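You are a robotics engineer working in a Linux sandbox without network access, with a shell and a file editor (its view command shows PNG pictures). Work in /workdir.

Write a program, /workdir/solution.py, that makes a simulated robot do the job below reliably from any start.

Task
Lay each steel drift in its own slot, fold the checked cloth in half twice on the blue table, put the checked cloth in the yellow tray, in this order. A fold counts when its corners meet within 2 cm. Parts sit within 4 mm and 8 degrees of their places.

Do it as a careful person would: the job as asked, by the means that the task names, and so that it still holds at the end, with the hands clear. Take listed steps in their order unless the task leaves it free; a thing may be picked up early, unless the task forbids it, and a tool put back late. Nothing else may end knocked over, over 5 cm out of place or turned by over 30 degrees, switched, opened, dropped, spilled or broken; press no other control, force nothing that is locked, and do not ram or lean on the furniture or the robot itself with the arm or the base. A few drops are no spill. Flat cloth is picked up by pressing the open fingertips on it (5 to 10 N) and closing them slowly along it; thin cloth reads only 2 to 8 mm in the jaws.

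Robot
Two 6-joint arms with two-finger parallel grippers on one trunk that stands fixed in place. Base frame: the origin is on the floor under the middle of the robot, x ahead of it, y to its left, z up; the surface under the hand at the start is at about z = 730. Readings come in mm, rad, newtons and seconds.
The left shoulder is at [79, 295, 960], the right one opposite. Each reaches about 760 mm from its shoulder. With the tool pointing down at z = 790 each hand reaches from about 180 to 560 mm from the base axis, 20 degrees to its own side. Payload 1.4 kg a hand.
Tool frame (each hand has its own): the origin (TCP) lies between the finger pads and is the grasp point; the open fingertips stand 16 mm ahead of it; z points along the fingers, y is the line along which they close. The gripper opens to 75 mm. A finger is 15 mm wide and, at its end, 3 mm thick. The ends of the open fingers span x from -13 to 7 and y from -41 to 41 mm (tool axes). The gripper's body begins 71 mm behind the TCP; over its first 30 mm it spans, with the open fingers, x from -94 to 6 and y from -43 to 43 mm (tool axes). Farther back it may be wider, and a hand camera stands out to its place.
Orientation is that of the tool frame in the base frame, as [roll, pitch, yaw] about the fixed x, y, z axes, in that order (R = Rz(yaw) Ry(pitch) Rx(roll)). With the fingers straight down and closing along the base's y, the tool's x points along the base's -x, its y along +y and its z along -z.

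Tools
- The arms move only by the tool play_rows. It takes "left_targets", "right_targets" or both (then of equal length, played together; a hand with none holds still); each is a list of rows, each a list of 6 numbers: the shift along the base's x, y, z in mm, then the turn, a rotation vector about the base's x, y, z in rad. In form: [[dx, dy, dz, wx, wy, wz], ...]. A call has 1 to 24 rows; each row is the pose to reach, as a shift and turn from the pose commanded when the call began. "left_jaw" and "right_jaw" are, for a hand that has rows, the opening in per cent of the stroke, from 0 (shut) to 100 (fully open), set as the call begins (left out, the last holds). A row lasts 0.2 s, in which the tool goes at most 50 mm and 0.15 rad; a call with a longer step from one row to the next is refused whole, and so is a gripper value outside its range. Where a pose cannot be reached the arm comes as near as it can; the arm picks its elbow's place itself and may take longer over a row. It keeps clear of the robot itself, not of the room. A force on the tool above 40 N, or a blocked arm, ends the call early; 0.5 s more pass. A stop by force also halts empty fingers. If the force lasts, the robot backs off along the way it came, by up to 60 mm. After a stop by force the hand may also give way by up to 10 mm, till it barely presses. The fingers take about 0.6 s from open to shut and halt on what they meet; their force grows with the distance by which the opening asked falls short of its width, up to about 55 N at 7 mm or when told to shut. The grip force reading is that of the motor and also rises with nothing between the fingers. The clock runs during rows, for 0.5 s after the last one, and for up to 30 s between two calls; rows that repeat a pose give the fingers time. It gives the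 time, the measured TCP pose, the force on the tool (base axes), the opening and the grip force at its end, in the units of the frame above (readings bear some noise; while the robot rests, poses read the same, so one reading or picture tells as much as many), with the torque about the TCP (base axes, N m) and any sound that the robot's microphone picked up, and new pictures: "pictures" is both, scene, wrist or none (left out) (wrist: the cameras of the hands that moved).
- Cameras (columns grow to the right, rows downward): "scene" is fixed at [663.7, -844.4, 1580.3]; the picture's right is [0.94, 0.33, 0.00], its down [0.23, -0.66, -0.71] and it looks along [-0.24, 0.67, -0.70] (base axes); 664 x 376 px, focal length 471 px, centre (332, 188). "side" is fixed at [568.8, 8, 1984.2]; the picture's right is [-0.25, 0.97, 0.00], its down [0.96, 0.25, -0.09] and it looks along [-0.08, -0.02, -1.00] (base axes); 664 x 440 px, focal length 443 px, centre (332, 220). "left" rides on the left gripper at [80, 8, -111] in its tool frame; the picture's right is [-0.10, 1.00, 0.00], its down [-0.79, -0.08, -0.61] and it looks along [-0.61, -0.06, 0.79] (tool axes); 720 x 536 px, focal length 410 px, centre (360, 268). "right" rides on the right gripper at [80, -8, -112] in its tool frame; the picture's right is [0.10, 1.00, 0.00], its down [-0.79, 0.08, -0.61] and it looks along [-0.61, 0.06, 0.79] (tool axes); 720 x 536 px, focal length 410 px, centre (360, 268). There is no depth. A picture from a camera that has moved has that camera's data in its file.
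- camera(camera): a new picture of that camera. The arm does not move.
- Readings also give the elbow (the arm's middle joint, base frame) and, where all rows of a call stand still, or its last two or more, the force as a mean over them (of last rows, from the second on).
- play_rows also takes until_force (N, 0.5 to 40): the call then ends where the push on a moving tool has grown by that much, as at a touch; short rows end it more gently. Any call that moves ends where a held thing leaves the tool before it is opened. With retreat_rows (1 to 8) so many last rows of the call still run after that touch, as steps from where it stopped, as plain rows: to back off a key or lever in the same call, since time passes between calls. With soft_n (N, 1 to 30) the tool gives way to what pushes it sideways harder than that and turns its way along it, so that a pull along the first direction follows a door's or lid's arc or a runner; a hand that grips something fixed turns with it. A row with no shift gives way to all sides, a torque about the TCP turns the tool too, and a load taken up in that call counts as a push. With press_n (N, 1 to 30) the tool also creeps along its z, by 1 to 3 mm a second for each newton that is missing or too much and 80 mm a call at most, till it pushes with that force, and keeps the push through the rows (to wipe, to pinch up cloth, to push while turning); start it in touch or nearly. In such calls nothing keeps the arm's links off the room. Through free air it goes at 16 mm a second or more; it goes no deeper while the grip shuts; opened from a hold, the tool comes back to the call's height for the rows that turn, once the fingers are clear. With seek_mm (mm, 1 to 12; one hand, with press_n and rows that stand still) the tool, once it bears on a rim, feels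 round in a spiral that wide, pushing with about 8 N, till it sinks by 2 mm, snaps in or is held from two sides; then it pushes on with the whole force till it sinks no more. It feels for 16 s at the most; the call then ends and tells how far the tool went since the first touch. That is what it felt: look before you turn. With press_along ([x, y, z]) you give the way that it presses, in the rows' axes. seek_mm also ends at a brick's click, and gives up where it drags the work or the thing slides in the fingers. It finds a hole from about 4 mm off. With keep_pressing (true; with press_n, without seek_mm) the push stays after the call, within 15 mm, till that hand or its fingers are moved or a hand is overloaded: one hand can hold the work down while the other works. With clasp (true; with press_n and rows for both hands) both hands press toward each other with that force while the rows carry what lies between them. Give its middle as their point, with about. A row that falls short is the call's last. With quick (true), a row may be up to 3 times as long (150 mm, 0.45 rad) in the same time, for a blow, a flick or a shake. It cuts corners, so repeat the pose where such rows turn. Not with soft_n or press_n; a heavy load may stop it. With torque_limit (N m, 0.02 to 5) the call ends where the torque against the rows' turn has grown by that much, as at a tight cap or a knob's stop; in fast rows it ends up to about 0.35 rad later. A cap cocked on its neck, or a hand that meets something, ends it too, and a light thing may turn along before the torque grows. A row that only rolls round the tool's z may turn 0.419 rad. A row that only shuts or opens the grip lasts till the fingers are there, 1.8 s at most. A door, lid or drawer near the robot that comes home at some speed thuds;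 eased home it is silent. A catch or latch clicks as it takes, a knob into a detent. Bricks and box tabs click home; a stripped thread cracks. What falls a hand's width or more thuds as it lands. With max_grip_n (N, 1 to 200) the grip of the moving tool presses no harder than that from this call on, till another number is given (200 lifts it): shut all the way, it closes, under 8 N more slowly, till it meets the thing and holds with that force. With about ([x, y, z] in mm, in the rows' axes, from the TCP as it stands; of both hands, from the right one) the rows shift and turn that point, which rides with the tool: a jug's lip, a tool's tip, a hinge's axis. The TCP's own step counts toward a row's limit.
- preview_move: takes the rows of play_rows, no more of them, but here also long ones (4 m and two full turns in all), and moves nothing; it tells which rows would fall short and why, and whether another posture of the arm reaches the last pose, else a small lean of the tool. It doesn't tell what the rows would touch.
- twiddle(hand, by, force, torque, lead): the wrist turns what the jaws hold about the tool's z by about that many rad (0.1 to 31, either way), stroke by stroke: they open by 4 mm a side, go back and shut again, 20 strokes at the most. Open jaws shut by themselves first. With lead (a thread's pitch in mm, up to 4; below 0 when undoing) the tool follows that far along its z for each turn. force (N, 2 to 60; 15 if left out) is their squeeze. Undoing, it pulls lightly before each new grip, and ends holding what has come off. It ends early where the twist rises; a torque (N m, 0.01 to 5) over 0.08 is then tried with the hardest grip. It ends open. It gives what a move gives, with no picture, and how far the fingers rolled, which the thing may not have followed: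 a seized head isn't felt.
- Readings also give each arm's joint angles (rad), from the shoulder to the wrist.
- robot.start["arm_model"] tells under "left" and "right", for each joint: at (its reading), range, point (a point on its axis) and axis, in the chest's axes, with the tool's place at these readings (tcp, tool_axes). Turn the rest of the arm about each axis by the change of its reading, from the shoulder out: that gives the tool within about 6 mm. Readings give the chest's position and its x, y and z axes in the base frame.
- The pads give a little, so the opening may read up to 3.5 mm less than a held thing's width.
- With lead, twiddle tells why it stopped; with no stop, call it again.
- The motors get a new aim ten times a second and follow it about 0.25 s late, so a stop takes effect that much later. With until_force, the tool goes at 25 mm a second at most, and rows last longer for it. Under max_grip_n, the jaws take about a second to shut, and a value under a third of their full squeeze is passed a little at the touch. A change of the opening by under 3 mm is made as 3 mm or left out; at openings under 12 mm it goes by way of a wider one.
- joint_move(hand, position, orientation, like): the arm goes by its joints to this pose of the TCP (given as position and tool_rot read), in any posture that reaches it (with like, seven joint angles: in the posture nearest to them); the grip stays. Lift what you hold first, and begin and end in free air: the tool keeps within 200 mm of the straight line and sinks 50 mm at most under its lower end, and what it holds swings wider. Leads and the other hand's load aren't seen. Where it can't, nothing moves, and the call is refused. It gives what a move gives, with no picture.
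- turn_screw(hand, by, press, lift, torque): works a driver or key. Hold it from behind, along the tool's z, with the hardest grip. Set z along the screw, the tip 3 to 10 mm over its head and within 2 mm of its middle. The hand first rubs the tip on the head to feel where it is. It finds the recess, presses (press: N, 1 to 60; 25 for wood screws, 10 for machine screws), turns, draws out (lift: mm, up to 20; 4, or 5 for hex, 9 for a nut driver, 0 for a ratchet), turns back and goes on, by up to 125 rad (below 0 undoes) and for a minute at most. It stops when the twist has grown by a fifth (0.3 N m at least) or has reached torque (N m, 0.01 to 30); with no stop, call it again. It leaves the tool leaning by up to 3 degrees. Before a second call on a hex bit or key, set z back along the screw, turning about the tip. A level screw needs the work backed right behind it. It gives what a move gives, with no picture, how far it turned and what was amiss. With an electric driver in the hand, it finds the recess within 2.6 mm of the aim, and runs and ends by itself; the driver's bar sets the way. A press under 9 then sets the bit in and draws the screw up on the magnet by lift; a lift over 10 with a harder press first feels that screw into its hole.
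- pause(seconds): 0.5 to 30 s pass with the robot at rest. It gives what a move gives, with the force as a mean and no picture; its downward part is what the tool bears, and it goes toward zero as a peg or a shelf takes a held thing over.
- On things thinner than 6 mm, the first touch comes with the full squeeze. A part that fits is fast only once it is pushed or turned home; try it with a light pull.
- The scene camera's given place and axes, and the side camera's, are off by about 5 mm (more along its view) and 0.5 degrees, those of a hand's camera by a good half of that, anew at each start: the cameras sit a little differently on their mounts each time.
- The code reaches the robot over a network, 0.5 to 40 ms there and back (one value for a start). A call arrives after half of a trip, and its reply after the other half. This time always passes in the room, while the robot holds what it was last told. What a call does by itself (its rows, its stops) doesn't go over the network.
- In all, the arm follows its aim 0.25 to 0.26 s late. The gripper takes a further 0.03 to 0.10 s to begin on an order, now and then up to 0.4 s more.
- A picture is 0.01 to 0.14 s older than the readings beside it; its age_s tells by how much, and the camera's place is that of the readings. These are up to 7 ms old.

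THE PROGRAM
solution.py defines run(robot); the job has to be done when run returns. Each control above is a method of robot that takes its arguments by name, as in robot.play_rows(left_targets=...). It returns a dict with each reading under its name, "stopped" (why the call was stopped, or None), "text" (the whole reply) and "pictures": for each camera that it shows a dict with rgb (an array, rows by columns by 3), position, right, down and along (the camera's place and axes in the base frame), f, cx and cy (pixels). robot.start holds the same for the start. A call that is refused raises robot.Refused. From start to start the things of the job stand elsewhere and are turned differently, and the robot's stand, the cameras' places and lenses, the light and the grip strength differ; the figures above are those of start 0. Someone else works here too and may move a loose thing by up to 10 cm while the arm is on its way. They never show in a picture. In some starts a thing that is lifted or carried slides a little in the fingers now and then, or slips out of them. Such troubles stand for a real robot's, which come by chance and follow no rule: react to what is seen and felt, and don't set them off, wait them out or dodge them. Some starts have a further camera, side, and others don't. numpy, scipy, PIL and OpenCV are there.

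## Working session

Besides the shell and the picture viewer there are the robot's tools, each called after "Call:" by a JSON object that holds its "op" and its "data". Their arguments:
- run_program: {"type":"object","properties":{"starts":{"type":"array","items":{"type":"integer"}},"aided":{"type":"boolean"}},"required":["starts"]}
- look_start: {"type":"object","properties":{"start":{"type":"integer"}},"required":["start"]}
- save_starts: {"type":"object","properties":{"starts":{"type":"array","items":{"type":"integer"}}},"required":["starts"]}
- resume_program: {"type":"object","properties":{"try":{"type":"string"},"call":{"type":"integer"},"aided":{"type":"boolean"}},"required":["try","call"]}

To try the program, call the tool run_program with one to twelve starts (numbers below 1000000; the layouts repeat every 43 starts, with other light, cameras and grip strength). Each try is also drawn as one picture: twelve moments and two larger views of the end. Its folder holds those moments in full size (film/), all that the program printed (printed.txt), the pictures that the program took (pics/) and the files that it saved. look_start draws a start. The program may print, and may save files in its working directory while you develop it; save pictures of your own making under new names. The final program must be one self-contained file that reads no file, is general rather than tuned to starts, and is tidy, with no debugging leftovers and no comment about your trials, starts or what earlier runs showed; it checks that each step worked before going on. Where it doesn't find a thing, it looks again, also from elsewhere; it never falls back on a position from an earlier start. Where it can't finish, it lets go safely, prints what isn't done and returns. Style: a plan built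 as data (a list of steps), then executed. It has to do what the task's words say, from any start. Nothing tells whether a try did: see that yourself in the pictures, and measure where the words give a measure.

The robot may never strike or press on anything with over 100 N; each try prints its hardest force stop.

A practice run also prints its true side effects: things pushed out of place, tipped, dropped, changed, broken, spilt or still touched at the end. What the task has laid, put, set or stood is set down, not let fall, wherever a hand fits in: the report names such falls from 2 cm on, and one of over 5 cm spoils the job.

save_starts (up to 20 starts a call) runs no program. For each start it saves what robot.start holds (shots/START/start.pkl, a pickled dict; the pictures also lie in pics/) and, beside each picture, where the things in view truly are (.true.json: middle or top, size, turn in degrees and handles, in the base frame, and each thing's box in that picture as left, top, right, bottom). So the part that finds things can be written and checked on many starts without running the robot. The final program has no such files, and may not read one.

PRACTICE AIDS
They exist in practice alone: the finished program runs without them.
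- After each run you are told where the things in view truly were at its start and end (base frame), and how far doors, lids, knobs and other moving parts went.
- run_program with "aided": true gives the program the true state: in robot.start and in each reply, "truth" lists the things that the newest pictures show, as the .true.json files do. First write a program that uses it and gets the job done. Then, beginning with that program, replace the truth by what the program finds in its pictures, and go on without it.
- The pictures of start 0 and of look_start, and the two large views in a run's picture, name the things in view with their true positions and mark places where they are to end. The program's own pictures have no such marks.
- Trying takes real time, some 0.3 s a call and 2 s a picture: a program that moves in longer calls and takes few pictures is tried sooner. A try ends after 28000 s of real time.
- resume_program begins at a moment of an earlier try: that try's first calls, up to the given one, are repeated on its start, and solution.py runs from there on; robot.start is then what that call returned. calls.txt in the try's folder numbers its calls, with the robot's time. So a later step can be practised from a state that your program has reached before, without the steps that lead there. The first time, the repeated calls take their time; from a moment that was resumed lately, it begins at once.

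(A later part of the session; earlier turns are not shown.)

View /workdir/dev/m1.png

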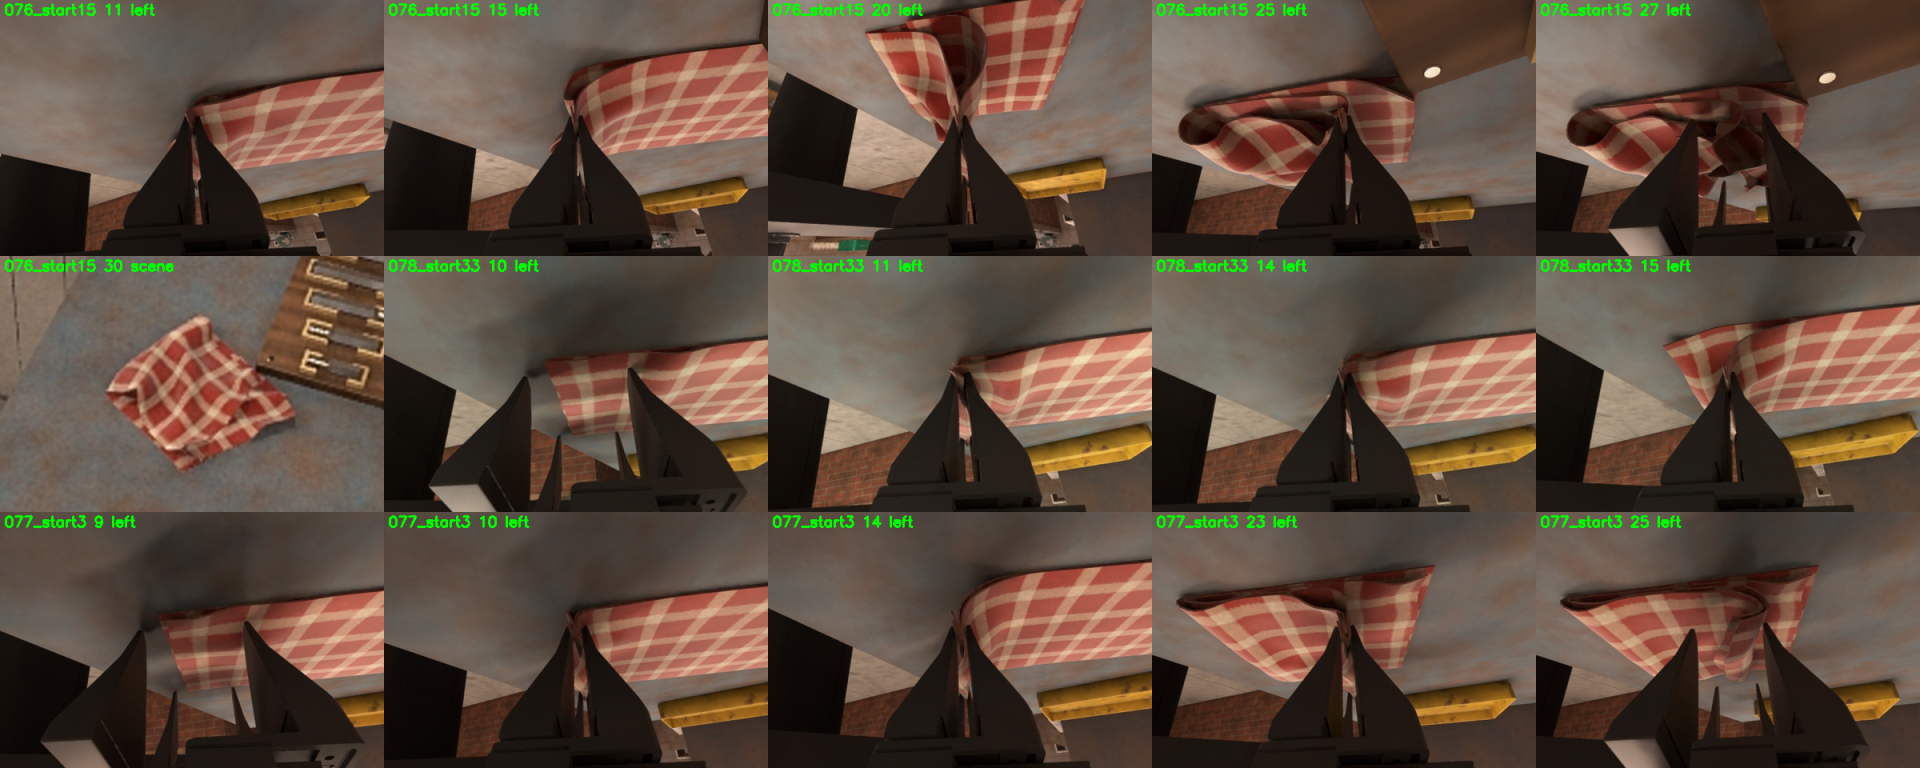

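```bash
cd /workdir; wc -l src/*.py dev/rec.py; cat src/65_fold.py
```

```text
  230 src/10_geom.py
  124 src/20_table.py
  348 src/30_arm.py
   37 src/40_survey.py
  180 src/50_board.py
  311 src/55_drifts.py
   98 src/60_cloth.py
  188 src/65_fold.py
  106 dev/rec.py
 1622 total


# ---------------------------------------------------------------- folding

X = dict(W1=44, low2=13, s1=34, s2=55, W2=66, soft1=1, high=170, pulled=175, tilt=0.47, lean2=0.06, F2=10, soft2=0, drag=3.0, turn=1.3, crimp=0)
INSET, SPAN = 22.0, 52.0


class Track(namedtuple("Track", "start way tilt", defaults=[0.0])):
    """A line on the table, along which the fingers close; they are swung across it by tilt."""

    def point(self, along, aside=0.0):
        return self.start + along * toward(self.way) + aside * toward(self.way + np.pi / 2)

    def moved(self, along, aside=0.0, turn=0.0):
        return Track(self.point(along, aside), self.way + turn, self.tilt)

    def hand(self, arm, along, height, lean=0.0, swing=0.0, level=False):
        """The pose with the fingertips over this point, swung along the track by lean and away from the shoulder
        by swing; if level, only across the track."""
        yaw = wrap(self.way + np.pi / 2 + 0.6 * arm.side, np.pi) - 0.6 * arm.side
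        tip = at(self.point(along), TABLE + height + 6 * np.sin(self.tilt))
        away = yaw if level else heading(tip - arm.points[0])
        R = (rot(at(toward(away - np.pi / 2), 0) * swing) @ rot(at(toward(self.way - np.pi / 2), 0) * lean)
             @ hand_pose(UP, yaw, self.tilt).R)
        return Pose(tip - R @ TIP, R)


def side_track(patch, turn, aside=0.0, tilt=0.0):
    """The track that enters a patch at the middle of a side, heading this many quarter turns left of its yaw."""
    return Track(patch.centre, patch.yaw + turn * np.pi / 2, tilt).moved(-patch.size[turn % 2] / 2, aside)


class Laundry:
    """The cloth and the tray."""

    def __init__(self, rig, board):
        self.rig, self.table = rig, rig.table
        self.tray = None

    def views(self, *looks):
        """The scene, and a look by each of these arms at its spot."""
        rig, views = self.rig, []
        for arm, spot in looks:
            views.append(rig.look_at(arm, at(spot, TABLE), FAR_FOCUS))
            rig.park(arm)
        rig.park(*rig.arms)
        scene = rig.scene()
        self.table.add(scene)
        return [scene] + [view for view in views if view]

    def find(self, close=True):
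        rough = patch_of(cloth_mask(self.table, *self.views()))
        if not close:
            dbg('cloth', *rough)
            return rough
        spots = plan_points(rough, [[0, 0.4 * rough.size[1]], [0, -0.4 * rough.size[1]]])
        cloth = patch_of(cloth_mask(self.table, *self.views(*zip(self.rig.arms, spots))))
        dbg('cloth', *rough, '|', *cloth)
        return cloth

    def find_tray(self):
        rough = patch_of(tray_mask(self.table, *self.views()))
        self.tray = patch_of(tray_mask(self.table, *self.views((self.rig.right, rough.centre))))
        dbg('tray', *rough, '|', *self.tray)

    def poses(self, tracks, along, height, lean=0.0, level=False):
        """Each hand on its track, swung as little as its reach asks."""
        poses = {}
        for arm, track in tracks.items():
            choices = (track.hand(arm, along, height, lean, swing, level) for swing in sorted(np.arange(-6, 17) / 20, key=abs))
            poses[arm] = next((pose for pose in choices if self.rig.reaches(arm, pose)), None)
            if poses[arm] is None:
                raise Trouble(f"the cloth is out of the {arm.name} arm's reach")
        return poses

    def go(self, tracks, *rows, pace=15, **options):
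        stops = [self.poses(tracks, *row) for row in rows]
        return self.rig.move({arm: [stop[arm] for stop in stops] for arm in tracks}, pace=pace, **options)

    def corner(self, view, track, side, inset, depth=75):
        """The track moved so as to enter square to the hem, inset from the corner that a picture shows
        on its left (side 1) or right; None if it shows no such corner."""
        cloth, _, shown = cloth_marks(self.table, view, TABLE + 2)
        votes = (shown * (2.0 * cloth - 1)).astype(np.float32)
        along, aside = np.meshgrid(np.arange(depth, -50, -1.0), np.arange(-110, 50.0), indexing="ij")
        fits = []
        for turn in np.arange(-0.3, 0.31, 0.015):
            frame = track.moved(0, side * inset, turn)
            grid = sample(votes, cell_of(frame.point(along[..., None], side * aside[..., None])))
            errors = np.maximum(grid, 0).sum() - grid.cumsum(0).cumsum(1)
            best = np.unravel_index(errors.argmin(), errors.shape)
            margin = min(errors[(abs(offset - offset[best]) > 6)].min() for offset in (along, aside)) - errors[best]
            fits.append((errors[best], margin, frame.moved(along[best] - 0.5, side * (aside[best] + 0.5 - inset))))
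        errors, margin, found = min(fits, key=lambda fit: fit[0])
        dbg('corner', errors, margin, found.start - track.start, found.way - track.way)
        return found

    def hover(self, tracks, along, lean, opening=SPAN):
        """Open the hands above their tracks."""
        rig = self.rig
        for arm, pose in self.poses(tracks, along, 70, lean, True).items():
            rig.travel(arm, pose, jaw=opening, max_grip_n=200)

    def scoop(self, tracks, span, thick, force=9, soft=0):
        """Take the hem where each track starts: one finger scrapes along the table while the other draws the cloth up.
        Returns the tracks, starting at the closed fingers."""
        rig, arms, middle, height, lean = self.rig, list(tracks), span / 2 - 8, 1 + thick / 2, thick / span
        goals, above = (self.poses(tracks, middle, height + rise, lean, True) for rise in (0, 12))
        self.go(tracks, (middle, height + 30, lean, True), (middle, height + 12, lean, True), pace=20, hold=1, jaw=span)
        rig.settle(above, 1.5, 2)
        rig.press(goals, -force * UP, rows=5, pictures='wrist')
        rig.stay(arms, 12 if soft else 6, jaw=0, max_grip_n=7 if soft else 60, pictures='wrist')
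        j = [arm.opening for arm in arms]
        rig.press({arm: Pose(at(arm.pose.p, goal.p[2]), goal.R) for arm, goal in goals.items()}, -UP)
        rig.stay(arms, 3)
        rig.stay(arms, 3, jaw=0, max_grip_n=60, pictures='wrist')
        held = {arm: track._replace(start=arm.pose(TIP)[:2]) for arm, track in tracks.items()}
        self.go(held, (4, 25, lean), pace=12, pictures='wrist')
        dbg('T scoop', *j, 'jaws', *[arm.opening for arm in arms])
        dbg('at', *[(held[a].start - t.start) @ toward(t.way) for a, t in tracks.items()])
        return held

    def release(self, tracks, along, height, opening, low):
        """Let go, then stroke forward over the hem so that it unrolls."""
        self.rig.settle(self.poses(tracks, along, height), 1.5, 2)
        truth('landed', self.rig)
        self.rig.stay(list(tracks), 5, jaw=opening)
        truth('opened', self.rig)
        self.go(tracks, (along - 5, low), (-opening / 2 - 5, low), (-opening / 2 - 5, 70), pace=12)

    def fold(self, edge, width, short, low, *grip):
        rig = self.rig
        tracks = {arm: edge.moved(0, arm.side * (width / 2 - INSET)) for arm in rig.arms}
        self.hover(tracks, 0, 0.0)
        seen = {arm: self.corner(rig.look(arm), track, arm.side, INSET)._replace(way=track.way) for arm, track in tracks.items()}
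        dbg('near', *[seen[a].start - tracks[a].start for a in rig.arms], norm(seen[rig.left].start - seen[rig.right].start))
        held = self.scoop(seen, *grip)
        left, right = (held[arm].start for arm in rig.arms)
        half, edge = norm(left - right) / 2 + 2, edge._replace(start=(left + right) / 2)
        back = min((max(self.table.near_corner[0] + 40, 290) - min(left[0], right[0])) / np.cos(edge.way), 15)
        held = {arm: edge.moved(0, arm.side * half) for arm in rig.arms}
        self.go(held, (back / 2, 95), (back, X['high']), hold=1)
        truth('high', rig)
        hem = edge.moved(back + X['pulled'], 0, np.pi)
        bed = {arm: hem.moved(0, -arm.side * half) for arm in rig.arms}
        self.go(bed, (135, 125), (105, 90), hold=1)
        truth('spread', rig)
        seen = {arm: self.corner(rig.snap(arm), track, -arm.side, INSET, 60) for arm, track in bed.items()}
        dbg('bottom', *[seen[a].start - bed[a].start for a in rig.arms], norm(seen[rig.left].start - seen[rig.right].start), 2 * half)
        left, right = (seen[arm].start for arm in rig.arms)
        hem = Track((left + right) / 2, heading(left - right) + np.pi / 2, edge.tilt)
        bed = {arm: hem.moved(0, -arm.side * half) for arm in rig.arms}
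        self.go(bed, (short + 30, 55), (short + 5, 25), (short, low + 6), pace=12, hold=1)
        self.release(bed, short, low + 6, X['W1'], low)
        return hem

    def first_fold(self):
        hem = self.fold(side_track(self.find(False), 0), CLOTH, X['s1'], 8, SPAN, 1, 9, X['soft1'])
        truth('fold1', self.rig)
        self.turn_strip(hem.moved(CLOTH / 4, 0, np.pi))

    def turn_strip(self, middle):
        """Slide the folded cloth round under the fingertips, till one of its ends faces the robot."""
        rig = self.rig
        goal = np.array([max(self.table.near_corner[0] + 195, 460), -20])
        steps = []
        for t in np.linspace(0, 1, 7):
            centre = middle.start + (goal - middle.start) * [np.sin(t * np.pi / 2), t ** 2]
            across = Track(centre, wrap(middle.way) * (1 - t) + X['turn'] * t)
            steps.append({rig.left: across._replace(tilt=0.3 * t).moved(0, 110 + 3 * t),
                          rig.right: across.moved(0, -110 - 3 * t, -np.pi / 2)})
        self.go(steps[0], (0, 70), (0, 25), pace=25, jaw=0, max_grip_n=10)
        rig.settle(self.poses(steps[0], 0, 15), 2, 1)
        rig.press(self.poses(steps[0], 0, 3), -X['drag'] * UP)
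        stops = [self.poses(step, 0, 3) for step in steps[1:]]
        rig.move({arm: [stop[arm] for stop in stops] for arm in rig.arms}, pace=10, hold=2, force=-X['drag'] * UP, pictures='both')
        here = {arm: track._replace(start=arm.pose(TIP)[:2]) for arm, track in steps[-1].items()}
        dbg('lag', *[here[a].start - steps[-1][a].start for a in rig.arms])
        rig.press(self.poses(here, 0, 3), -X['drag'] * UP)
        self.go(here, (0, 20), (0, 90), pace=15)

    def second_fold(self):
        strip = self.find(False)
        self.fold(side_track(strip, 0, 0, X['tilt']), strip.size[1], X['s2'], X['low2'], X['W2'], 3, X['F2'], X['soft2'])

    def put_away(self):
        pass
```

```bash
cd /workdir; cat src/10_geom.py src/20_table.py src/30_arm.py
```

```text
import copy
import itertools
import re
from collections import namedtuple

import cv2
import numpy as np
from scipy.ndimage import gaussian_filter1d
from scipy.optimize import least_squares
from scipy.spatial.transform import Rotation

TABLE = 730.0
UP = np.array([0.0, 0.0, 1.0])


class Trouble(Exception):
    """A step cannot be finished."""


# ---------------------------------------------------------------- geometry

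def rot(vector):
    return cv2.Rodrigues(np.asarray(vector, float))[0]


def rotvec(matrix):
    return Rotation.from_matrix(matrix).as_rotvec()


def norm(v):
    return np.linalg.norm(v, axis=-1)


def unit(v):
    return np.asarray(v, float) / (norm(v)[..., None] + 1e-12)


def heading(v):
    return np.arctan2(v[1], v[0])


def toward(angle):
    return np.array([np.cos(angle), np.sin(angle)])


def wrap(angle, period=2 * np.pi):
    return (angle + period / 2) % period - period / 2


def at(xy, z):
    return np.array([xy[0], xy[1], z], float)


class Pose:
    """A frame: origin p and axes in the columns of R."""

    def __init__(self, p, R):
        self.p, self.R = np.array(p, float), np.array(R, float)

    def __call__(self, points):
        return np.asarray(points, float) @ self.R.T + self.p

    def __mul__(self, other):
        return Pose(self(other.p), self.R @ other.R)

    def inv(self):
        return Pose(-self.R.T @ self.p, self.R.T)

    def moved(self, step):
        """Shifted by step[:3] and turned by step[3:], both in the outer axes."""
        return Pose(self.p + step[:3], rot(step[3:]) @ self.R)

    def shifted(self, shift):
        return Pose(self.p + shift, self.R)

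    def step_to(self, other):
        return np.r_[other.p - self.p, rotvec(other.R @ self.R.T)]

    @property
    def yaw(self):
        return heading(self.R[:, 0])


def flat_pose(p, yaw):
    return Pose(p, rot(UP * yaw))


# ---------------------------------------------------------------- pictures

def blur(image, sigma):
    return cv2.GaussianBlur(image, (0, 0), sigma)


def masked_blur(image, weight, sigma):
    return blur(image * weight, sigma) / (blur(weight, sigma) + 1e-4)


def disk(radius):
    return cv2.getStructuringElement(cv2.MORPH_ELLIPSE, (2 * radius + 1,) * 2)


def sample(image, uv, border=cv2.BORDER_CONSTANT):
    uv = np.asarray(uv, np.float32)
    out = cv2.remap(image, uv.reshape(len(uv), -1, 2), None, cv2.INTER_LINEAR, borderMode=border)
    return out.reshape(uv.shape[:-1] + image.shape[2:])


def fill(mask, uv, value=1):
    """Paint the convex hull of image points."""
    hull = cv2.convexHull(np.clip(uv * 8, -3e4, 3e4).astype(np.int32).reshape(-1, 2))
    cv2.fillConvexPoly(mask, hull, value, shift=3)
    return mask


class View:
    """A picture with its pinhole camera."""

    def __init__(self, picture):
        u, _, vt = np.linalg.svd(np.array([picture[k] for k in ("right", "down", "along")], float).T)
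        self.pose = Pose(picture["position"], u @ vt)
        self.f = picture["f"]
        self.centre = np.array([picture["cx"], picture["cy"]]) - 0.5
        self.rgb = np.asarray(picture["rgb"])[..., :3]
        self.log = np.log(blur(self.rgb.astype(np.float32), 0.7) + 8)
        self.hidden = self.blank()

    def blank(self):
        return np.zeros(self.rgb.shape[:2], np.uint8)

    def seen_from(self, pose):
        view = copy.copy(self)
        view.pose = pose
        return view

    def project(self, points):
        q = (np.asarray(points, float) - self.pose.p) @ self.pose.R
        return self.f * q[..., :2] / np.maximum(q[..., 2:], 5.0) + self.centre

    def hit(self, uv, z):
        """Where the rays through these pixels meet the level plane at height z."""
        uv = np.asarray(uv, float)
        ray = np.concatenate([(uv - self.centre) / self.f, np.ones(uv.shape[:-1] + (1,))], -1) @ self.pose.R.T
        return self.pose.p + ray * (z - self.pose.p[2]) / np.minimum(ray[..., 2:], -1e-3)

    def shows(self, points, hidden=None):
        free = (self.hidden if hidden is None else hidden) == 0
        return sample(free.astype(np.float32), self.project(points)) > 0.99


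# ---------------------------------------------------------------- fitting models to edges

def pieces(a, b, length):
    """The line from a to b, cut into pieces of about this length."""
    t = np.linspace(0, 1, max(1, round(norm(np.subtract(b, a)) / length)) + 1)[:, None]
    points = np.asarray(a) * (1 - t) + np.asarray(b) * t
    return np.stack([points[:-1], points[1:]], 1)


def normals(segments):
    along = unit(segments[:, 1] - segments[:, 0])
    return np.c_[-along[:, 1], along[:, 0]]


def edge_strength(view, segments, polarity, reach):
    """Contrast (0 to 1) across each segment, at half-pixel offsets along its normal."""
    offsets = np.arange(-2 * reach - 2, 2 * reach + 3) / 2
    t = np.linspace(0.1, 0.9, 7)[None, :, None]
    line = segments[:, None, 0] * (1 - t) + segments[:, None, 1] * t
    uv = line[:, :, None] + offsets[None, None, :, None] * normals(segments)[:, None, None]
    profile = sample(view.log, uv, cv2.BORDER_REPLICATE).mean(1)
    slope = profile[:, 4:] - profile[:, :-4]
    contrast = np.sqrt((slope ** 2).mean(2))
    contrast[slope.mean(2) * polarity[:, None] < 0] = 0
    return contrast / (contrast + 0.08)


def fit_edges(view, outline, place, sigma, rounds=3, search=1.0):
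    """Fit a model's edges to a picture.

    outline(x) gives the visible edge pieces and their polarity, place(x, pieces) their pixels;
    x starts at zero with standard deviations sigma. Returns x, its covariance, and the pieces
    with the contrast found on each.
    """
    rng = np.random.default_rng(0)
    sigma = np.asarray(sigma, float)
    x = np.zeros(len(sigma))
    for turn in range(rounds + 1):
        edges, polarity = outline(x * sigma)
        if len(edges) < 4:
            return x * sigma, np.diag(sigma ** 2), edges, np.zeros(len(edges))
        segments = place(x * sigma, edges)
        n = normals(segments)
        jac = np.stack([((place((x + 0.01 * e) * sigma, edges) - segments).mean(1) * n).sum(1) / 0.01
                        for e in np.eye(len(x))], 1)
        spread = search * 0.35 ** turn if turn < rounds else 0.0
        width = spread * np.median(norm(jac))
        reach = int(np.clip(3 * spread * np.percentile(norm(jac), 90), 4, 60))
        strength = edge_strength(view, segments, polarity, reach)
        weight = np.clip(norm(segments[:, 1] - segments[:, 0]) / 14, 0, 1.5)
        rows = np.arange(len(edges))

        def index(offset):
            return np.clip(np.rint(2 * (offset + reach)).astype(int), 0, 4 * reach)

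        step, cloud = np.zeros(len(x)), np.eye(len(x)) * spread ** 2
        for k in range(9 if width > 0.5 else 0):
            soft = gaussian_filter1d(strength ** 2, max(1.0, 0.5 * width * 0.7 ** k), axis=1)
            trials = step + rng.standard_normal((500 if k else 3000, len(x))) @ np.linalg.cholesky(cloud).T
            trials[0] = step
            score = soft[rows, index(trials @ jac.T)] @ weight - 0.1 * ((x + trials) ** 2).sum(1)
            best = trials[np.argsort(-score)[:25]]
            step = best[0]
            cloud = 1.3 * (best - step).T @ (best - step) / 25 + 1e-9 * np.eye(len(x))
        offsets = np.arange(-2 * reach, 2 * reach + 1) / 2
        for window in (1.5, 1.2, 1.0, 1.0):
            near = np.exp(-0.5 * ((offsets - (jac @ step)[:, None]) / window) ** 2)
            contrast = 0.08 * strength / (1 - strength)
            peak = np.clip((contrast * near).argmax(1), 1, 4 * reach - 1)
            for _ in range(2):
                peak = np.clip(peak + np.sign(contrast[rows, peak + 1] - contrast[rows, peak - 1]).astype(int)
                               * (contrast[rows, peak] < np.maximum(contrast[rows, peak + 1], contrast[rows, peak - 1])),
                               1, 4 * reach - 1)
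            a, b, c = (contrast[rows, peak + i] for i in (-1, 0, 1))
            target = offsets[peak] + 0.5 * np.clip((c - a) / (2 * np.maximum(2 * b - a - c, 1e-6)), -1, 1)
            trust = 8 * weight * strength[rows, peak] ** 2 / (1 + ((target - jac @ step) / window) ** 2) ** 2
            information = jac.T @ (jac * trust[:, None]) + np.eye(len(x))
            step = np.linalg.solve(information, jac.T @ (trust * target) - x)
        x = x + step
    found = strength[rows, index(jac @ step)]
    return x * sigma, np.linalg.inv(information) * np.outer(sigma, sigma), edges, found


# ---------------------------------------------------------------- the table top as a reference

CELL = 2.0
PLAN_VIEW = np.dstack(np.meshgrid(np.arange(120, 980, CELL), np.arange(-700, 700, CELL), TABLE,
                                  indexing="ij")).astype(np.float32)
TABLE_SIZE = np.array([580.0, 1000.0])


def cell_of(points):
    """Column and row in the plan view."""
    return ((np.asarray(points)[..., :2] - PLAN_VIEW[0, 0, :2]) / CELL)[..., ::-1]


def point_of(cells):
    return np.asarray(cells, float)[..., ::-1] * CELL + PLAN_VIEW[0, 0, :2]


def warmth(log):
    """Red against blue: shows the table's stains and ignores shadows."""
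    return log[..., 0] - log[..., 2]


def smooth_part(view, scale):
    """Pixels away from sharp edges, and so from the things on the table."""
    light = blur(view.log.mean(2), scale)
    slope = np.hypot(cv2.Sobel(light, cv2.CV_32F, 1, 0), cv2.Sobel(light, cv2.CV_32F, 0, 1)) / 8
    sharp = cv2.morphologyEx((slope > 0.035).astype(np.uint8), cv2.MORPH_CLOSE, disk(round(5 * scale)))
    return ((cv2.dilate(sharp, disk(round(2 * scale))) | view.hidden) == 0).astype(np.float32)


def shift_of_stains(slope, ray):
    """How the tint seen along each ray answers to a shift and turn of the camera."""
    slope = np.c_[slope, -(slope * ray[:, :2]).sum(1) / ray[:, 2]]
    return np.c_[slope, np.cross(ray, slope)]


Fix = namedtuple("Fix", "pose covariance agreement scene_tilt")


class Table:
    """The table top as the scene camera shows it. Hand cameras are located against its stains."""

    def __init__(self, scene):
        self.eye = scene.pose
        tint = sample(warmth(scene.log), scene.project(PLAN_VIEW))
        xs, ys = PLAN_VIEW[:, 0, 0], PLAN_VIEW[0, :, 1]
        far = self.wall(xs, np.median(tint[:, abs(ys) < 300], 1), 740)
        self.far_corner = np.array([far, self.wall(ys, np.median(tint[abs(xs - far + 80) < 60], 0), 380)])
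        self.near_corner = self.far_corner - TABLE_SIZE
        self.top = self.holds(PLAN_VIEW, 12)
        self.tint = np.median(tint[self.top & (PLAN_VIEW[..., 1] > -250)])
        self.sum, self.weight = np.zeros_like(tint), np.zeros_like(tint)
        self.add(scene)

    @staticmethod
    def wall(places, tint, beyond):
        rise = gaussian_filter1d(tint, 2, order=1)
        return places[np.argmax(rise * (places > beyond))]

    def holds(self, points, margin=0.0):
        xy = np.asarray(points)[..., :2]
        return ((xy > self.near_corner + margin) & (xy < self.far_corner - margin)).all(-1)

    def add(self, scene):
        """Take in the bare table that this picture shows."""
        uv = scene.project(PLAN_VIEW)
        tint, light = sample(warmth(scene.log), uv), sample(scene.log.mean(2), uv)
        other = (blur(tint, 1.5) > self.tint + 0.3) | (light < np.median(light[self.top]) - 0.6)
        other = cv2.morphologyEx(other.astype(np.uint8), cv2.MORPH_OPEN, disk(2))
        other = cv2.dilate(cv2.morphologyEx(other, cv2.MORPH_CLOSE, disk(8)), disk(4))
        bare = self.top & (other == 0) & (sample(smooth_part(scene, 0.6), uv) > 0.9)
        _, labels, stats, _ = cv2.connectedComponentsWithStats(bare.astype(np.uint8))
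        bare &= stats[labels, cv2.CC_STAT_AREA] > 400
        self.sum += tint * bare
        self.weight += bare

    def locate(self, view, sigma):
        """The camera pose at which the picture agrees with the table, or None."""
        tint, usable = blur(warmth(view.log), 1.2), smooth_part(view, 1.4)
        seen = np.argwhere(sample(usable, view.project(PLAN_VIEW[::8, ::8])) * self.weight[::8, ::8]) * 8
        if len(seen) < 30:
            return None
        low, high = np.maximum(seen.min(0) - 24, 0), seen.max(0) + 24
        box = np.s_[low[0]:high[0], low[1]:high[1]]
        points, known = PLAN_VIEW[box], self.weight[box] > 0
        stains = self.sum[box] / np.maximum(self.weight[box], 1)
        prior = np.diag(1 / np.asarray(sigma, float) ** 2)
        x = np.zeros(6)
        for scale in [8] * 5 * int(sigma[0] > 8) + [4, 4, 4, 2, 2, 1, 1, 1]:
            pose = view.pose.moved(x)
            uv = view.seen_from(pose).project(points)
            ray = points - pose.p.astype(np.float32)
            both = (known & (sample(usable, uv) > 0.9) & (-ray[..., 2] > 0.35 * norm(ray))).astype(np.float32)

            def shrink(image):
                return cv2.resize(image, None, fx=1 / scale, fy=1 / scale, interpolation=cv2.INTER_AREA)

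            weight = shrink(both)
            use = weight > 0.5
            if use.sum() < 25:
                return None
            a, b = (shrink(image * both) / (weight + 1e-6) for image in (sample(tint, uv), stains))
            fine_a, fine_b = masked_blur(a, weight, 1.2), masked_blur(b, weight, 1.2)
            a, b = fine_a - masked_blur(a, weight, 6), fine_b - masked_blur(b, weight, 6)
            gain = np.median(abs(b[use])) / (np.median(abs(a[use])) + 1e-9)
            error = a * gain - b
            local = masked_blur(error ** 2, weight, 2.5)[use]
            noise = np.median(local) + 1e-9
            fit = 1 / (1 + (local / noise / 2) ** 2)
            slope = np.stack(np.gradient((fine_a * gain + fine_b) / 2, CELL * scale), -1)[use]
            ray = shrink(ray)[use]
            jac = shift_of_stains(slope, ray)
            trust = fit / noise / 25
            information = jac.T @ (jac * trust[:, None]) + prior
            x = x + np.linalg.solve(information, jac.T @ (error[use] * trust) - prior @ x)
        a, b = a[use], b[use]
        agreement = (fit * a * b).sum() / np.sqrt((fit * a * a).sum() * (fit * b * b).sum() + 1e-18)
        covariance = np.linalg.inv(information)
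        tilt = -shift_of_stains(slope, ray + pose.p - self.eye.p)[:, 3:5]
        tilt = np.c_[tilt, error[use]]
        tilt -= jac @ np.linalg.solve(information - 0.99 * prior, jac.T @ (tilt * trust[:, None]))
        return Fix(view.pose.moved(x), covariance, agreement, tilt[:, :2].T @ (tilt * trust[:, None]))


# ---------------------------------------------------------------- the arms

STROKE = 75.0
TIP = np.array([0.0, 0.0, 16.0])
FINGER = np.array([[-49.3, 1.89, -34.87], [-5.2, -0.4, 15.4], [5.42, 0.43, 15.76], [6.21, 2.39, 15.83],
                   [6.49, 7.14, -11.96], [7.23, 23.52, -52.97], [4.9, 23.6, -61.3]])
HAND = np.array([[x, y, z] for y in (-1, 1) for x, y, z in (
    (0, 42 * y, 16), (5, 55 * y, -58), (-94, 46 * y, -71), (-94, 46 * y, -110), (100, 32 * y, -100),
    (100, 32 * y, -135), (-85, 38 * y, -200), (-5, 38 * y, -200))])
JOINTS = [0, 1, 3, 4, 5, 6]
< truncated lines 367-415 >
...obian."""
        link, points, axes = Pose(np.zeros(3), np.eye(3)), [], []
        for point, axis, angle in zip(self.points, self.axes, q - self.rest):
            points.append(link(point))
            axes.append(link.R @ axis)
            turn = rot(axis * angle)
            link = link * Pose(point - turn @ point, turn)
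        tool = link * self.tool
        return tool, np.vstack([np.cross(axes, tool.p - points).T, np.transpose(axes)])

    def solve(self, pose, q, correct=False):
        scale = np.array([1, 1, 1, 200, 200, 200])
        for _ in range(25):
            tool, jac = self.forward(q)
            miss = (tool.moved(self.error(q)) if correct else tool).step_to(pose) * scale
            if norm(miss) < 0.03:
                break
            jac = jac * scale[:, None]
            step = np.linalg.solve(jac.T @ jac + 30 * np.eye(6), jac.T @ miss)
            q = q + step * min(1, 0.5 / abs(step).max())
            q[2] = max(q[2], 0.1)
        return q, norm(miss)

    def joints_for(self, pose, bend=0.3):
        """Joint readings that truly give this pose, or None if it is out of reach."""
        swing = heading(pose.p - self.points[0])
        twist = wrap(swing - heading(pose.R[:, 1]) + np.pi / 2)
        guess = np.array([-self.side * swing, 0.7, 1.3, 1.1, np.pi / 2, -self.side * twist])
        q, miss = self.solve(pose, guess, True)
        inside = (q > self.limits[0] + 0.05).all() and (q < self.limits[1] - 0.05).all()
        return q if miss < 1 and inside and q[2] > bend and self.clear_of_body(self.forward(q)[0]) else None

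    def clear_of_body(self, read):
        """Whether camera and gripper keep off the arm's own foot and the beam that it stands on."""
        camera = [80, 8 * self.side, -111]
        x, y, z = read([camera] + [[0, across, back] for across in (-38, 38) for back in (10, -50, -110)]).T
        beam = np.hypot(np.maximum(x - 160, 0), np.maximum(abs(z - 815) - 20, 0))
        foot = np.hypot(x - self.points[0][0], y - self.points[0][1]) - 65 + np.maximum(z - 1000, 0)
        return min(beam.min(), foot.min()) > 34

    def bend(self, q, force):
        """How much farther the soft joints must be told to go for the tool to push with this force."""
        return self.forward(q)[1][:3].T @ (force + UP * self.load) / JOINT_STIFFNESS

    def error_terms(self, q):
        """Unit causes of error: those that hold everywhere, and those near this posture only."""
        tool, jac = self.forward(q)
        frame = np.eye(6)
        frame[:3, 3:] = -cross_matrix(tool.p - [500, 0, TABLE])
        growth = np.r_[tool.p - [500, 0, TABLE], 0, 0, 0][:, None]
        return np.hstack([0.04 * jac, 0.04 * jac * jac[2] / 500, frame * [12, 12, 3, 0.006, 0.006, 0.012],
                          0.01 * growth, np.kron(np.diag([2, 0.006]), tool.R)]), 0.003 * jac

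    @staticmethod
    def nearness(a, b):
        return np.exp(-((a[:, None] - b[None]) ** 2).sum(2) / 0.6)

    def learn(self):
        """Fit the errors to the pictures so far, as a Gaussian process."""
        fixes = self.fixes[:8] + self.fixes[8:][-24:]
        self.known = np.array([q for q, _, _ in fixes]).reshape(-1, 6)
        self.wide, self.near = np.zeros((0, 25)), np.zeros((0, 6))
        errors, noise = np.zeros((len(fixes), 6)), np.zeros((6 * len(fixes),) * 2)
        for i, (q, camera, covariance) in enumerate(fixes):
            wide, near = self.error_terms(q)
            self.wide, self.near = np.vstack([self.wide, wide]), np.vstack([self.near, near])
            tool = camera * self.mount.inv()
            errors[i] = self.forward(q)[0].step_to(tool)
            lever = np.eye(6)
            lever[:3, 3:] = -cross_matrix(tool.p - camera.p)
            noise[6 * i:6 * i + 6, 6 * i:6 * i + 6] = (4 * lever @ covariance @ lever.T
                                                       + np.diag([0.4] * 3 + [0.0015] * 3) ** 2)
        local = np.kron(self.nearness(self.known, self.known), np.ones((6, 6))) * (self.near @ self.near.T)
        self.weights = np.linalg.solve(self.wide @ self.wide.T + local + noise, errors.ravel())

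    def error(self, q):
        wide, near = self.error_terms(q)
        local = np.repeat(self.nearness(q[None], self.known)[0], 6) * self.weights
        return wide @ (self.wide.T @ self.weights) + near @ (self.near.T @ local)

    @property
    def pose(self):
        return self.read.moved(self.error(self.q))

    def view(self, picture):
        """This hand's picture, with the gripper marked as hidden."""
        view = View(picture).seen_from(self.mount)
        for side in (-1, 1):
            fill(view.hidden, view.project(np.vstack([finger(side, self.opening),
                                                      [[-45, side * (self.opening / 2 + 30), -62]]])))
        fill(view.hidden, view.project([[x, y, z] for x, z in ((7, -66), (-60, -37), (7, -100))
                                        for y in (-75, 75)]))
        view.hidden = cv2.dilate(view.hidden, disk(4))
        return view.seen_from(self.pose * self.mount)

    def find_mount(self, view):
        """Find how the camera sits on the hand, from the outline of the open fingers."""
        edges, polarity = [], []
        for side in (-1, 1):
            corners = finger(side, self.opening)
            for a, b, count in zip(corners, corners[1:], (4, 1, 1, 3, 4)):
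                edges += list(pieces(a, b, norm(b - a) / count))
                polarity += [-side] * count
        edges = np.array(edges)

        def mount(x):
            return self.drawn_mount * Pose(x[:3], rot(x[3:]))

        step, _, _, found = fit_edges(view, lambda x: (edges, np.array(polarity)),
                                      lambda x, e: view.seen_from(mount(x)).project(e),
                                      [2.5, 2.5, 6] + [0.005] * 3)
        if np.percentile(found, 25) > 0.4:
            self.finger_fits.append(step)
            self.mount = mount(np.median(self.finger_fits, axis=0))


class Rig:
    """The robot: moves its arms in true coordinates and takes located pictures."""

    def __init__(self, robot):
        self.robot = robot
        self.left, self.right = self.arms = [Arm(name, robot.start) for name in ("left", "right")]
        self.table, self.pictures = None, {}

    def play(self, paths, jaw=None, **options):
        """Play poses (as read) for each arm, leaving out any that it falls short of. Returns why it stopped, or None."""
        count = max(len(path) for path in paths.values())
        queue = [{arm: path[min(i, len(path) - 1)] for arm, path in paths.items()} for i in range(count)]
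        while queue:
            steps = {arm: arm.aim.step_to(pose) for arm, pose in queue[0].items()}
            longest = max(max(norm(step[:3]) / 48, norm(step[3:]) / 0.145) for step in steps.values())
            parts = int(longest / (3 if options.get("quick") else 1)) + 1
            rows = [{arm: arm.aim.moved(step * k / parts) for arm, step in steps.items()} for k in range(1, parts)]
            bridge = len(rows)
            rows = (rows + queue)[:24]
            call = {}
            for arm in paths:
                call[arm.name + "_targets"] = [arm.aim.step_to(row[arm]).tolist() for row in rows]
                arm.aim = rows[-1][arm]
                if jaw is not None:
                    call[arm.name + "_jaw"] = float(np.clip(100 * jaw / STROKE, 0, 100))
            reply = self.robot.play_rows(**call, **options)
            self.pictures = reply["pictures"]
            short = re.search(r"out of reach.*?row (\d+)", reply["text"])
            for arm in self.arms:
                arm.take(reply)
                if arm in paths and (reply["stopped"] or short):
                    arm.aim = arm.read
            if reply["stopped"]:
                return reply["stopped"]
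            queue = queue[max((int(short[1]) if short else len(rows)) - bridge, 1):]
        return None

    def move(self, goals, pace=35.0, hold=0, force=0.0, **options):
        """Take each arm through its list of true poses, all in step, at pace mm a row, pushing with force."""
        stops = {}
        for arm, poses in goals.items():
            joints = [arm.joints_for(pose, 0.15) for pose in poses]
            if any(q is None for q in joints):
                raise Trouble(f"a pose is out of the {arm.name} arm's reach")
            stops[arm] = [arm.solve(arm.aim, arm.q)[0]]
            lag = stops[arm][0] - arm.q - arm.bend(arm.q, force)
            for before, q in zip([arm.q] + joints, joints):
                way = np.sign(q - before)
                keep = (abs(q - before) < 0.0015) | ((abs(q - before) < 0.05) & (lag * way > JOINT_PLAY))
                lag = np.where(keep, lag, way * JOINT_PLAY)
                stops[arm].append(q + lag + arm.bend(q, force))
        paths = {arm: [] for arm in goals}
        for leg in range(len(stops[arm]) - 1):
            def between(arm, t):
                return arm.forward(stops[arm][leg] * (1 - t) + stops[arm][leg + 1] * t)[0]

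            count = 1
            for arm in goals:
                poses = [between(arm, t) for t in np.linspace(0, 1, 5)]
                steps = np.array([a.step_to(b) for a, b in zip(poses, poses[1:])])
                count = max(count, 4 * norm(steps[:, :3]).max() / pace, 4 * norm(steps[:, 3:]).max() / max(0.13, pace / 380))
            for arm in goals:
                paths[arm] += [between(arm, t) for t in np.linspace(0, 1, int(np.ceil(count)) + 1)[1:]]
        return self.play({arm: path + path[-1:] * hold for arm, path in paths.items()}, **options)

    def press(self, goals, force, rows=4, **options):
        """Push at these poses with this force: a vector, or one for each arm."""
        paths, forces = {}, force if isinstance(force, dict) else dict.fromkeys(goals, force)
        for arm, pose in goals.items():
            force = forces[arm]
            q = arm.joints_for(pose, 0.15)
            if q is None:
                raise Trouble(f"a pose is out of the {arm.name} arm's reach")
            friction = JOINT_PLAY * np.clip((arm.bend(q, force) - arm.bend(q, 0)) / 0.01, -1, 1)
            start, end = arm.solve(arm.aim, arm.q)[0], q + arm.bend(q, force) + friction
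            paths[arm] = [arm.forward(start + (end - start) * t)[0] for t in np.arange(1, rows + 1) / rows]
        return self.play({arm: path + path[-1:] for arm, path in paths.items()}, **options)

    def overhang(self, pose):
        """How far the hand at this pose is too near the far wall and the left one."""
        return np.maximum(pose(HAND)[:, :2].max(0) - self.table.far_corner + [22, 18], 0)

    def reaches(self, arm, *poses, bend=0.55):
        return all(not self.overhang(pose).any() and arm.joints_for(pose, bend) is not None for pose in poses)

    def way(self, arm, start, goal):
        """Poses from start to goal that keep the fingers near the straight line and the hand off the walls."""
        a, b = arm.solve(start, arm.q, True)[0], arm.joints_for(goal, 0.15)
        if b is None:
            raise Trouble(f"a pose is out of the {arm.name} arm's reach")
        poses = []
        for t in np.linspace(0, 1, int(max(norm(goal.p - start.p) / 60, abs(b - a).max() / 0.35)) + 2)[1:-1]:
            q = a + (b - a) * t
            swung = arm.forward(q)[0].moved(arm.error(q))
            straight = Pose(start.p + (goal.p - start.p) * t, swung.R)
            choices = [straight, Pose(at(swung.p, straight.p[2]), swung.R)]
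            choices += [straight.shifted([out, 0, 0]) for out in (20, 40, 60, 90)]
            choices = [pose.shifted(-at(self.overhang(pose), 0)) for pose in choices]
            poses += [pose for pose in choices if arm.joints_for(pose, 0.2) is not None][:1]
        return poses + [goal]

    def travel(self, arm, *stops, **options):
        poses = [arm.pose]
        for stop in stops:
            poses += self.way(arm, poses[-1], stop)
        return self.move({arm: poses[1:]}, **options)

    def settle(self, goals, within=1.0, tries=3):
        """Work against the joints' friction till each arm is at its goal."""
        for _ in range(tries):
            misses = {arm: arm.pose.step_to(goal) for arm, goal in goals.items()}
            off = {arm: [goals[arm]] for arm, miss in misses.items()
                   if norm(miss[:3]) > within or norm(miss[3:]) > 0.01 * within}
            if not off:
                return
            self.move(off, hold=1)

    def stay(self, arms, rows, **options):
        return self.play({arm: [arm.aim] * rows for arm in arms}, **options)

    def put_down(self, arm):
        """Lower whatever this hand holds till it rests, let go and rise."""
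        if 1 < arm.opening < 25:
            depth = max(arm.pose(TIP)[2] - TABLE - 2, 1)
            self.play({arm: [arm.aim.shifted(-UP * down) for down in np.linspace(0, depth, int(depth / 10) + 2)[1:]]},
                      until_force=12)
            arm.load = 0.0
            self.stay([arm], 4, jaw=35)
            self.play({arm: [arm.aim.shifted(UP * rise) for rise in (15, 35, 60)]})

    def park(self, *arms):
        self.move({arm: [hand_pose([250, arm.side * 340, 930])] for arm in arms})

    def scene(self):
        view = View(self.robot.camera(camera="scene")["pictures"]["scene"])
        return view.seen_from(self.table.eye) if self.table else view

    def snap(self, arm):
        self.stay([arm], 1, pictures="wrist")
        return arm.view(self.pictures[arm.name])

    def look(self, arm):
        """A picture of this hand's camera, located against the table where that shows."""
        view = self.snap(arm)
        if arm.opening > 70 and len(arm.finger_fits) < 5:
            arm.find_mount(view)
            view = arm.view(self.pictures[arm.name])
        return self.place(arm, arm.q, view)

    def look_at(self, arm, target, focus, yaws=(0.0, -0.5, 0.5, -1.0, 1.0)):
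        """Look with the target at the point focus of the tool's frame. None if no such pose is in reach."""
        for tilts in ((0.1, 0.0, 0.2, -0.1), (0.3, -0.2, 0.4, -0.3, 0.5)):
            for yaw in yaws:
                for tilt in tilts:
                    pose = hand_pose(target, yaw, tilt)
                    pose = pose.shifted(-pose.R @ focus)
                    if self.reaches(arm, pose):
                        self.travel(arm, pose, jaw=STROKE)
                        return self.look(arm)
        return None

    def place(self, arm, q, view):
        rough = len(arm.fixes) < 3
        fix = self.table.locate(view, [30] * 3 + [0.08] * 3 if rough else [6] * 3 + [0.02] * 3)
        if rough and fix and fix.agreement < 0.9:
            fix = self.table.locate(view.seen_from(fix.pose), [30] * 3 + [0.08] * 3)
        view.fix = fix if fix and fix.agreement > 0.82 else None
        if view.fix:
            arm.fixes.append((q, fix.pose, fix.covariance))
            arm.learn()
            view.pose = arm.forward(q)[0].moved(arm.error(q)) * arm.mount
        return view
```

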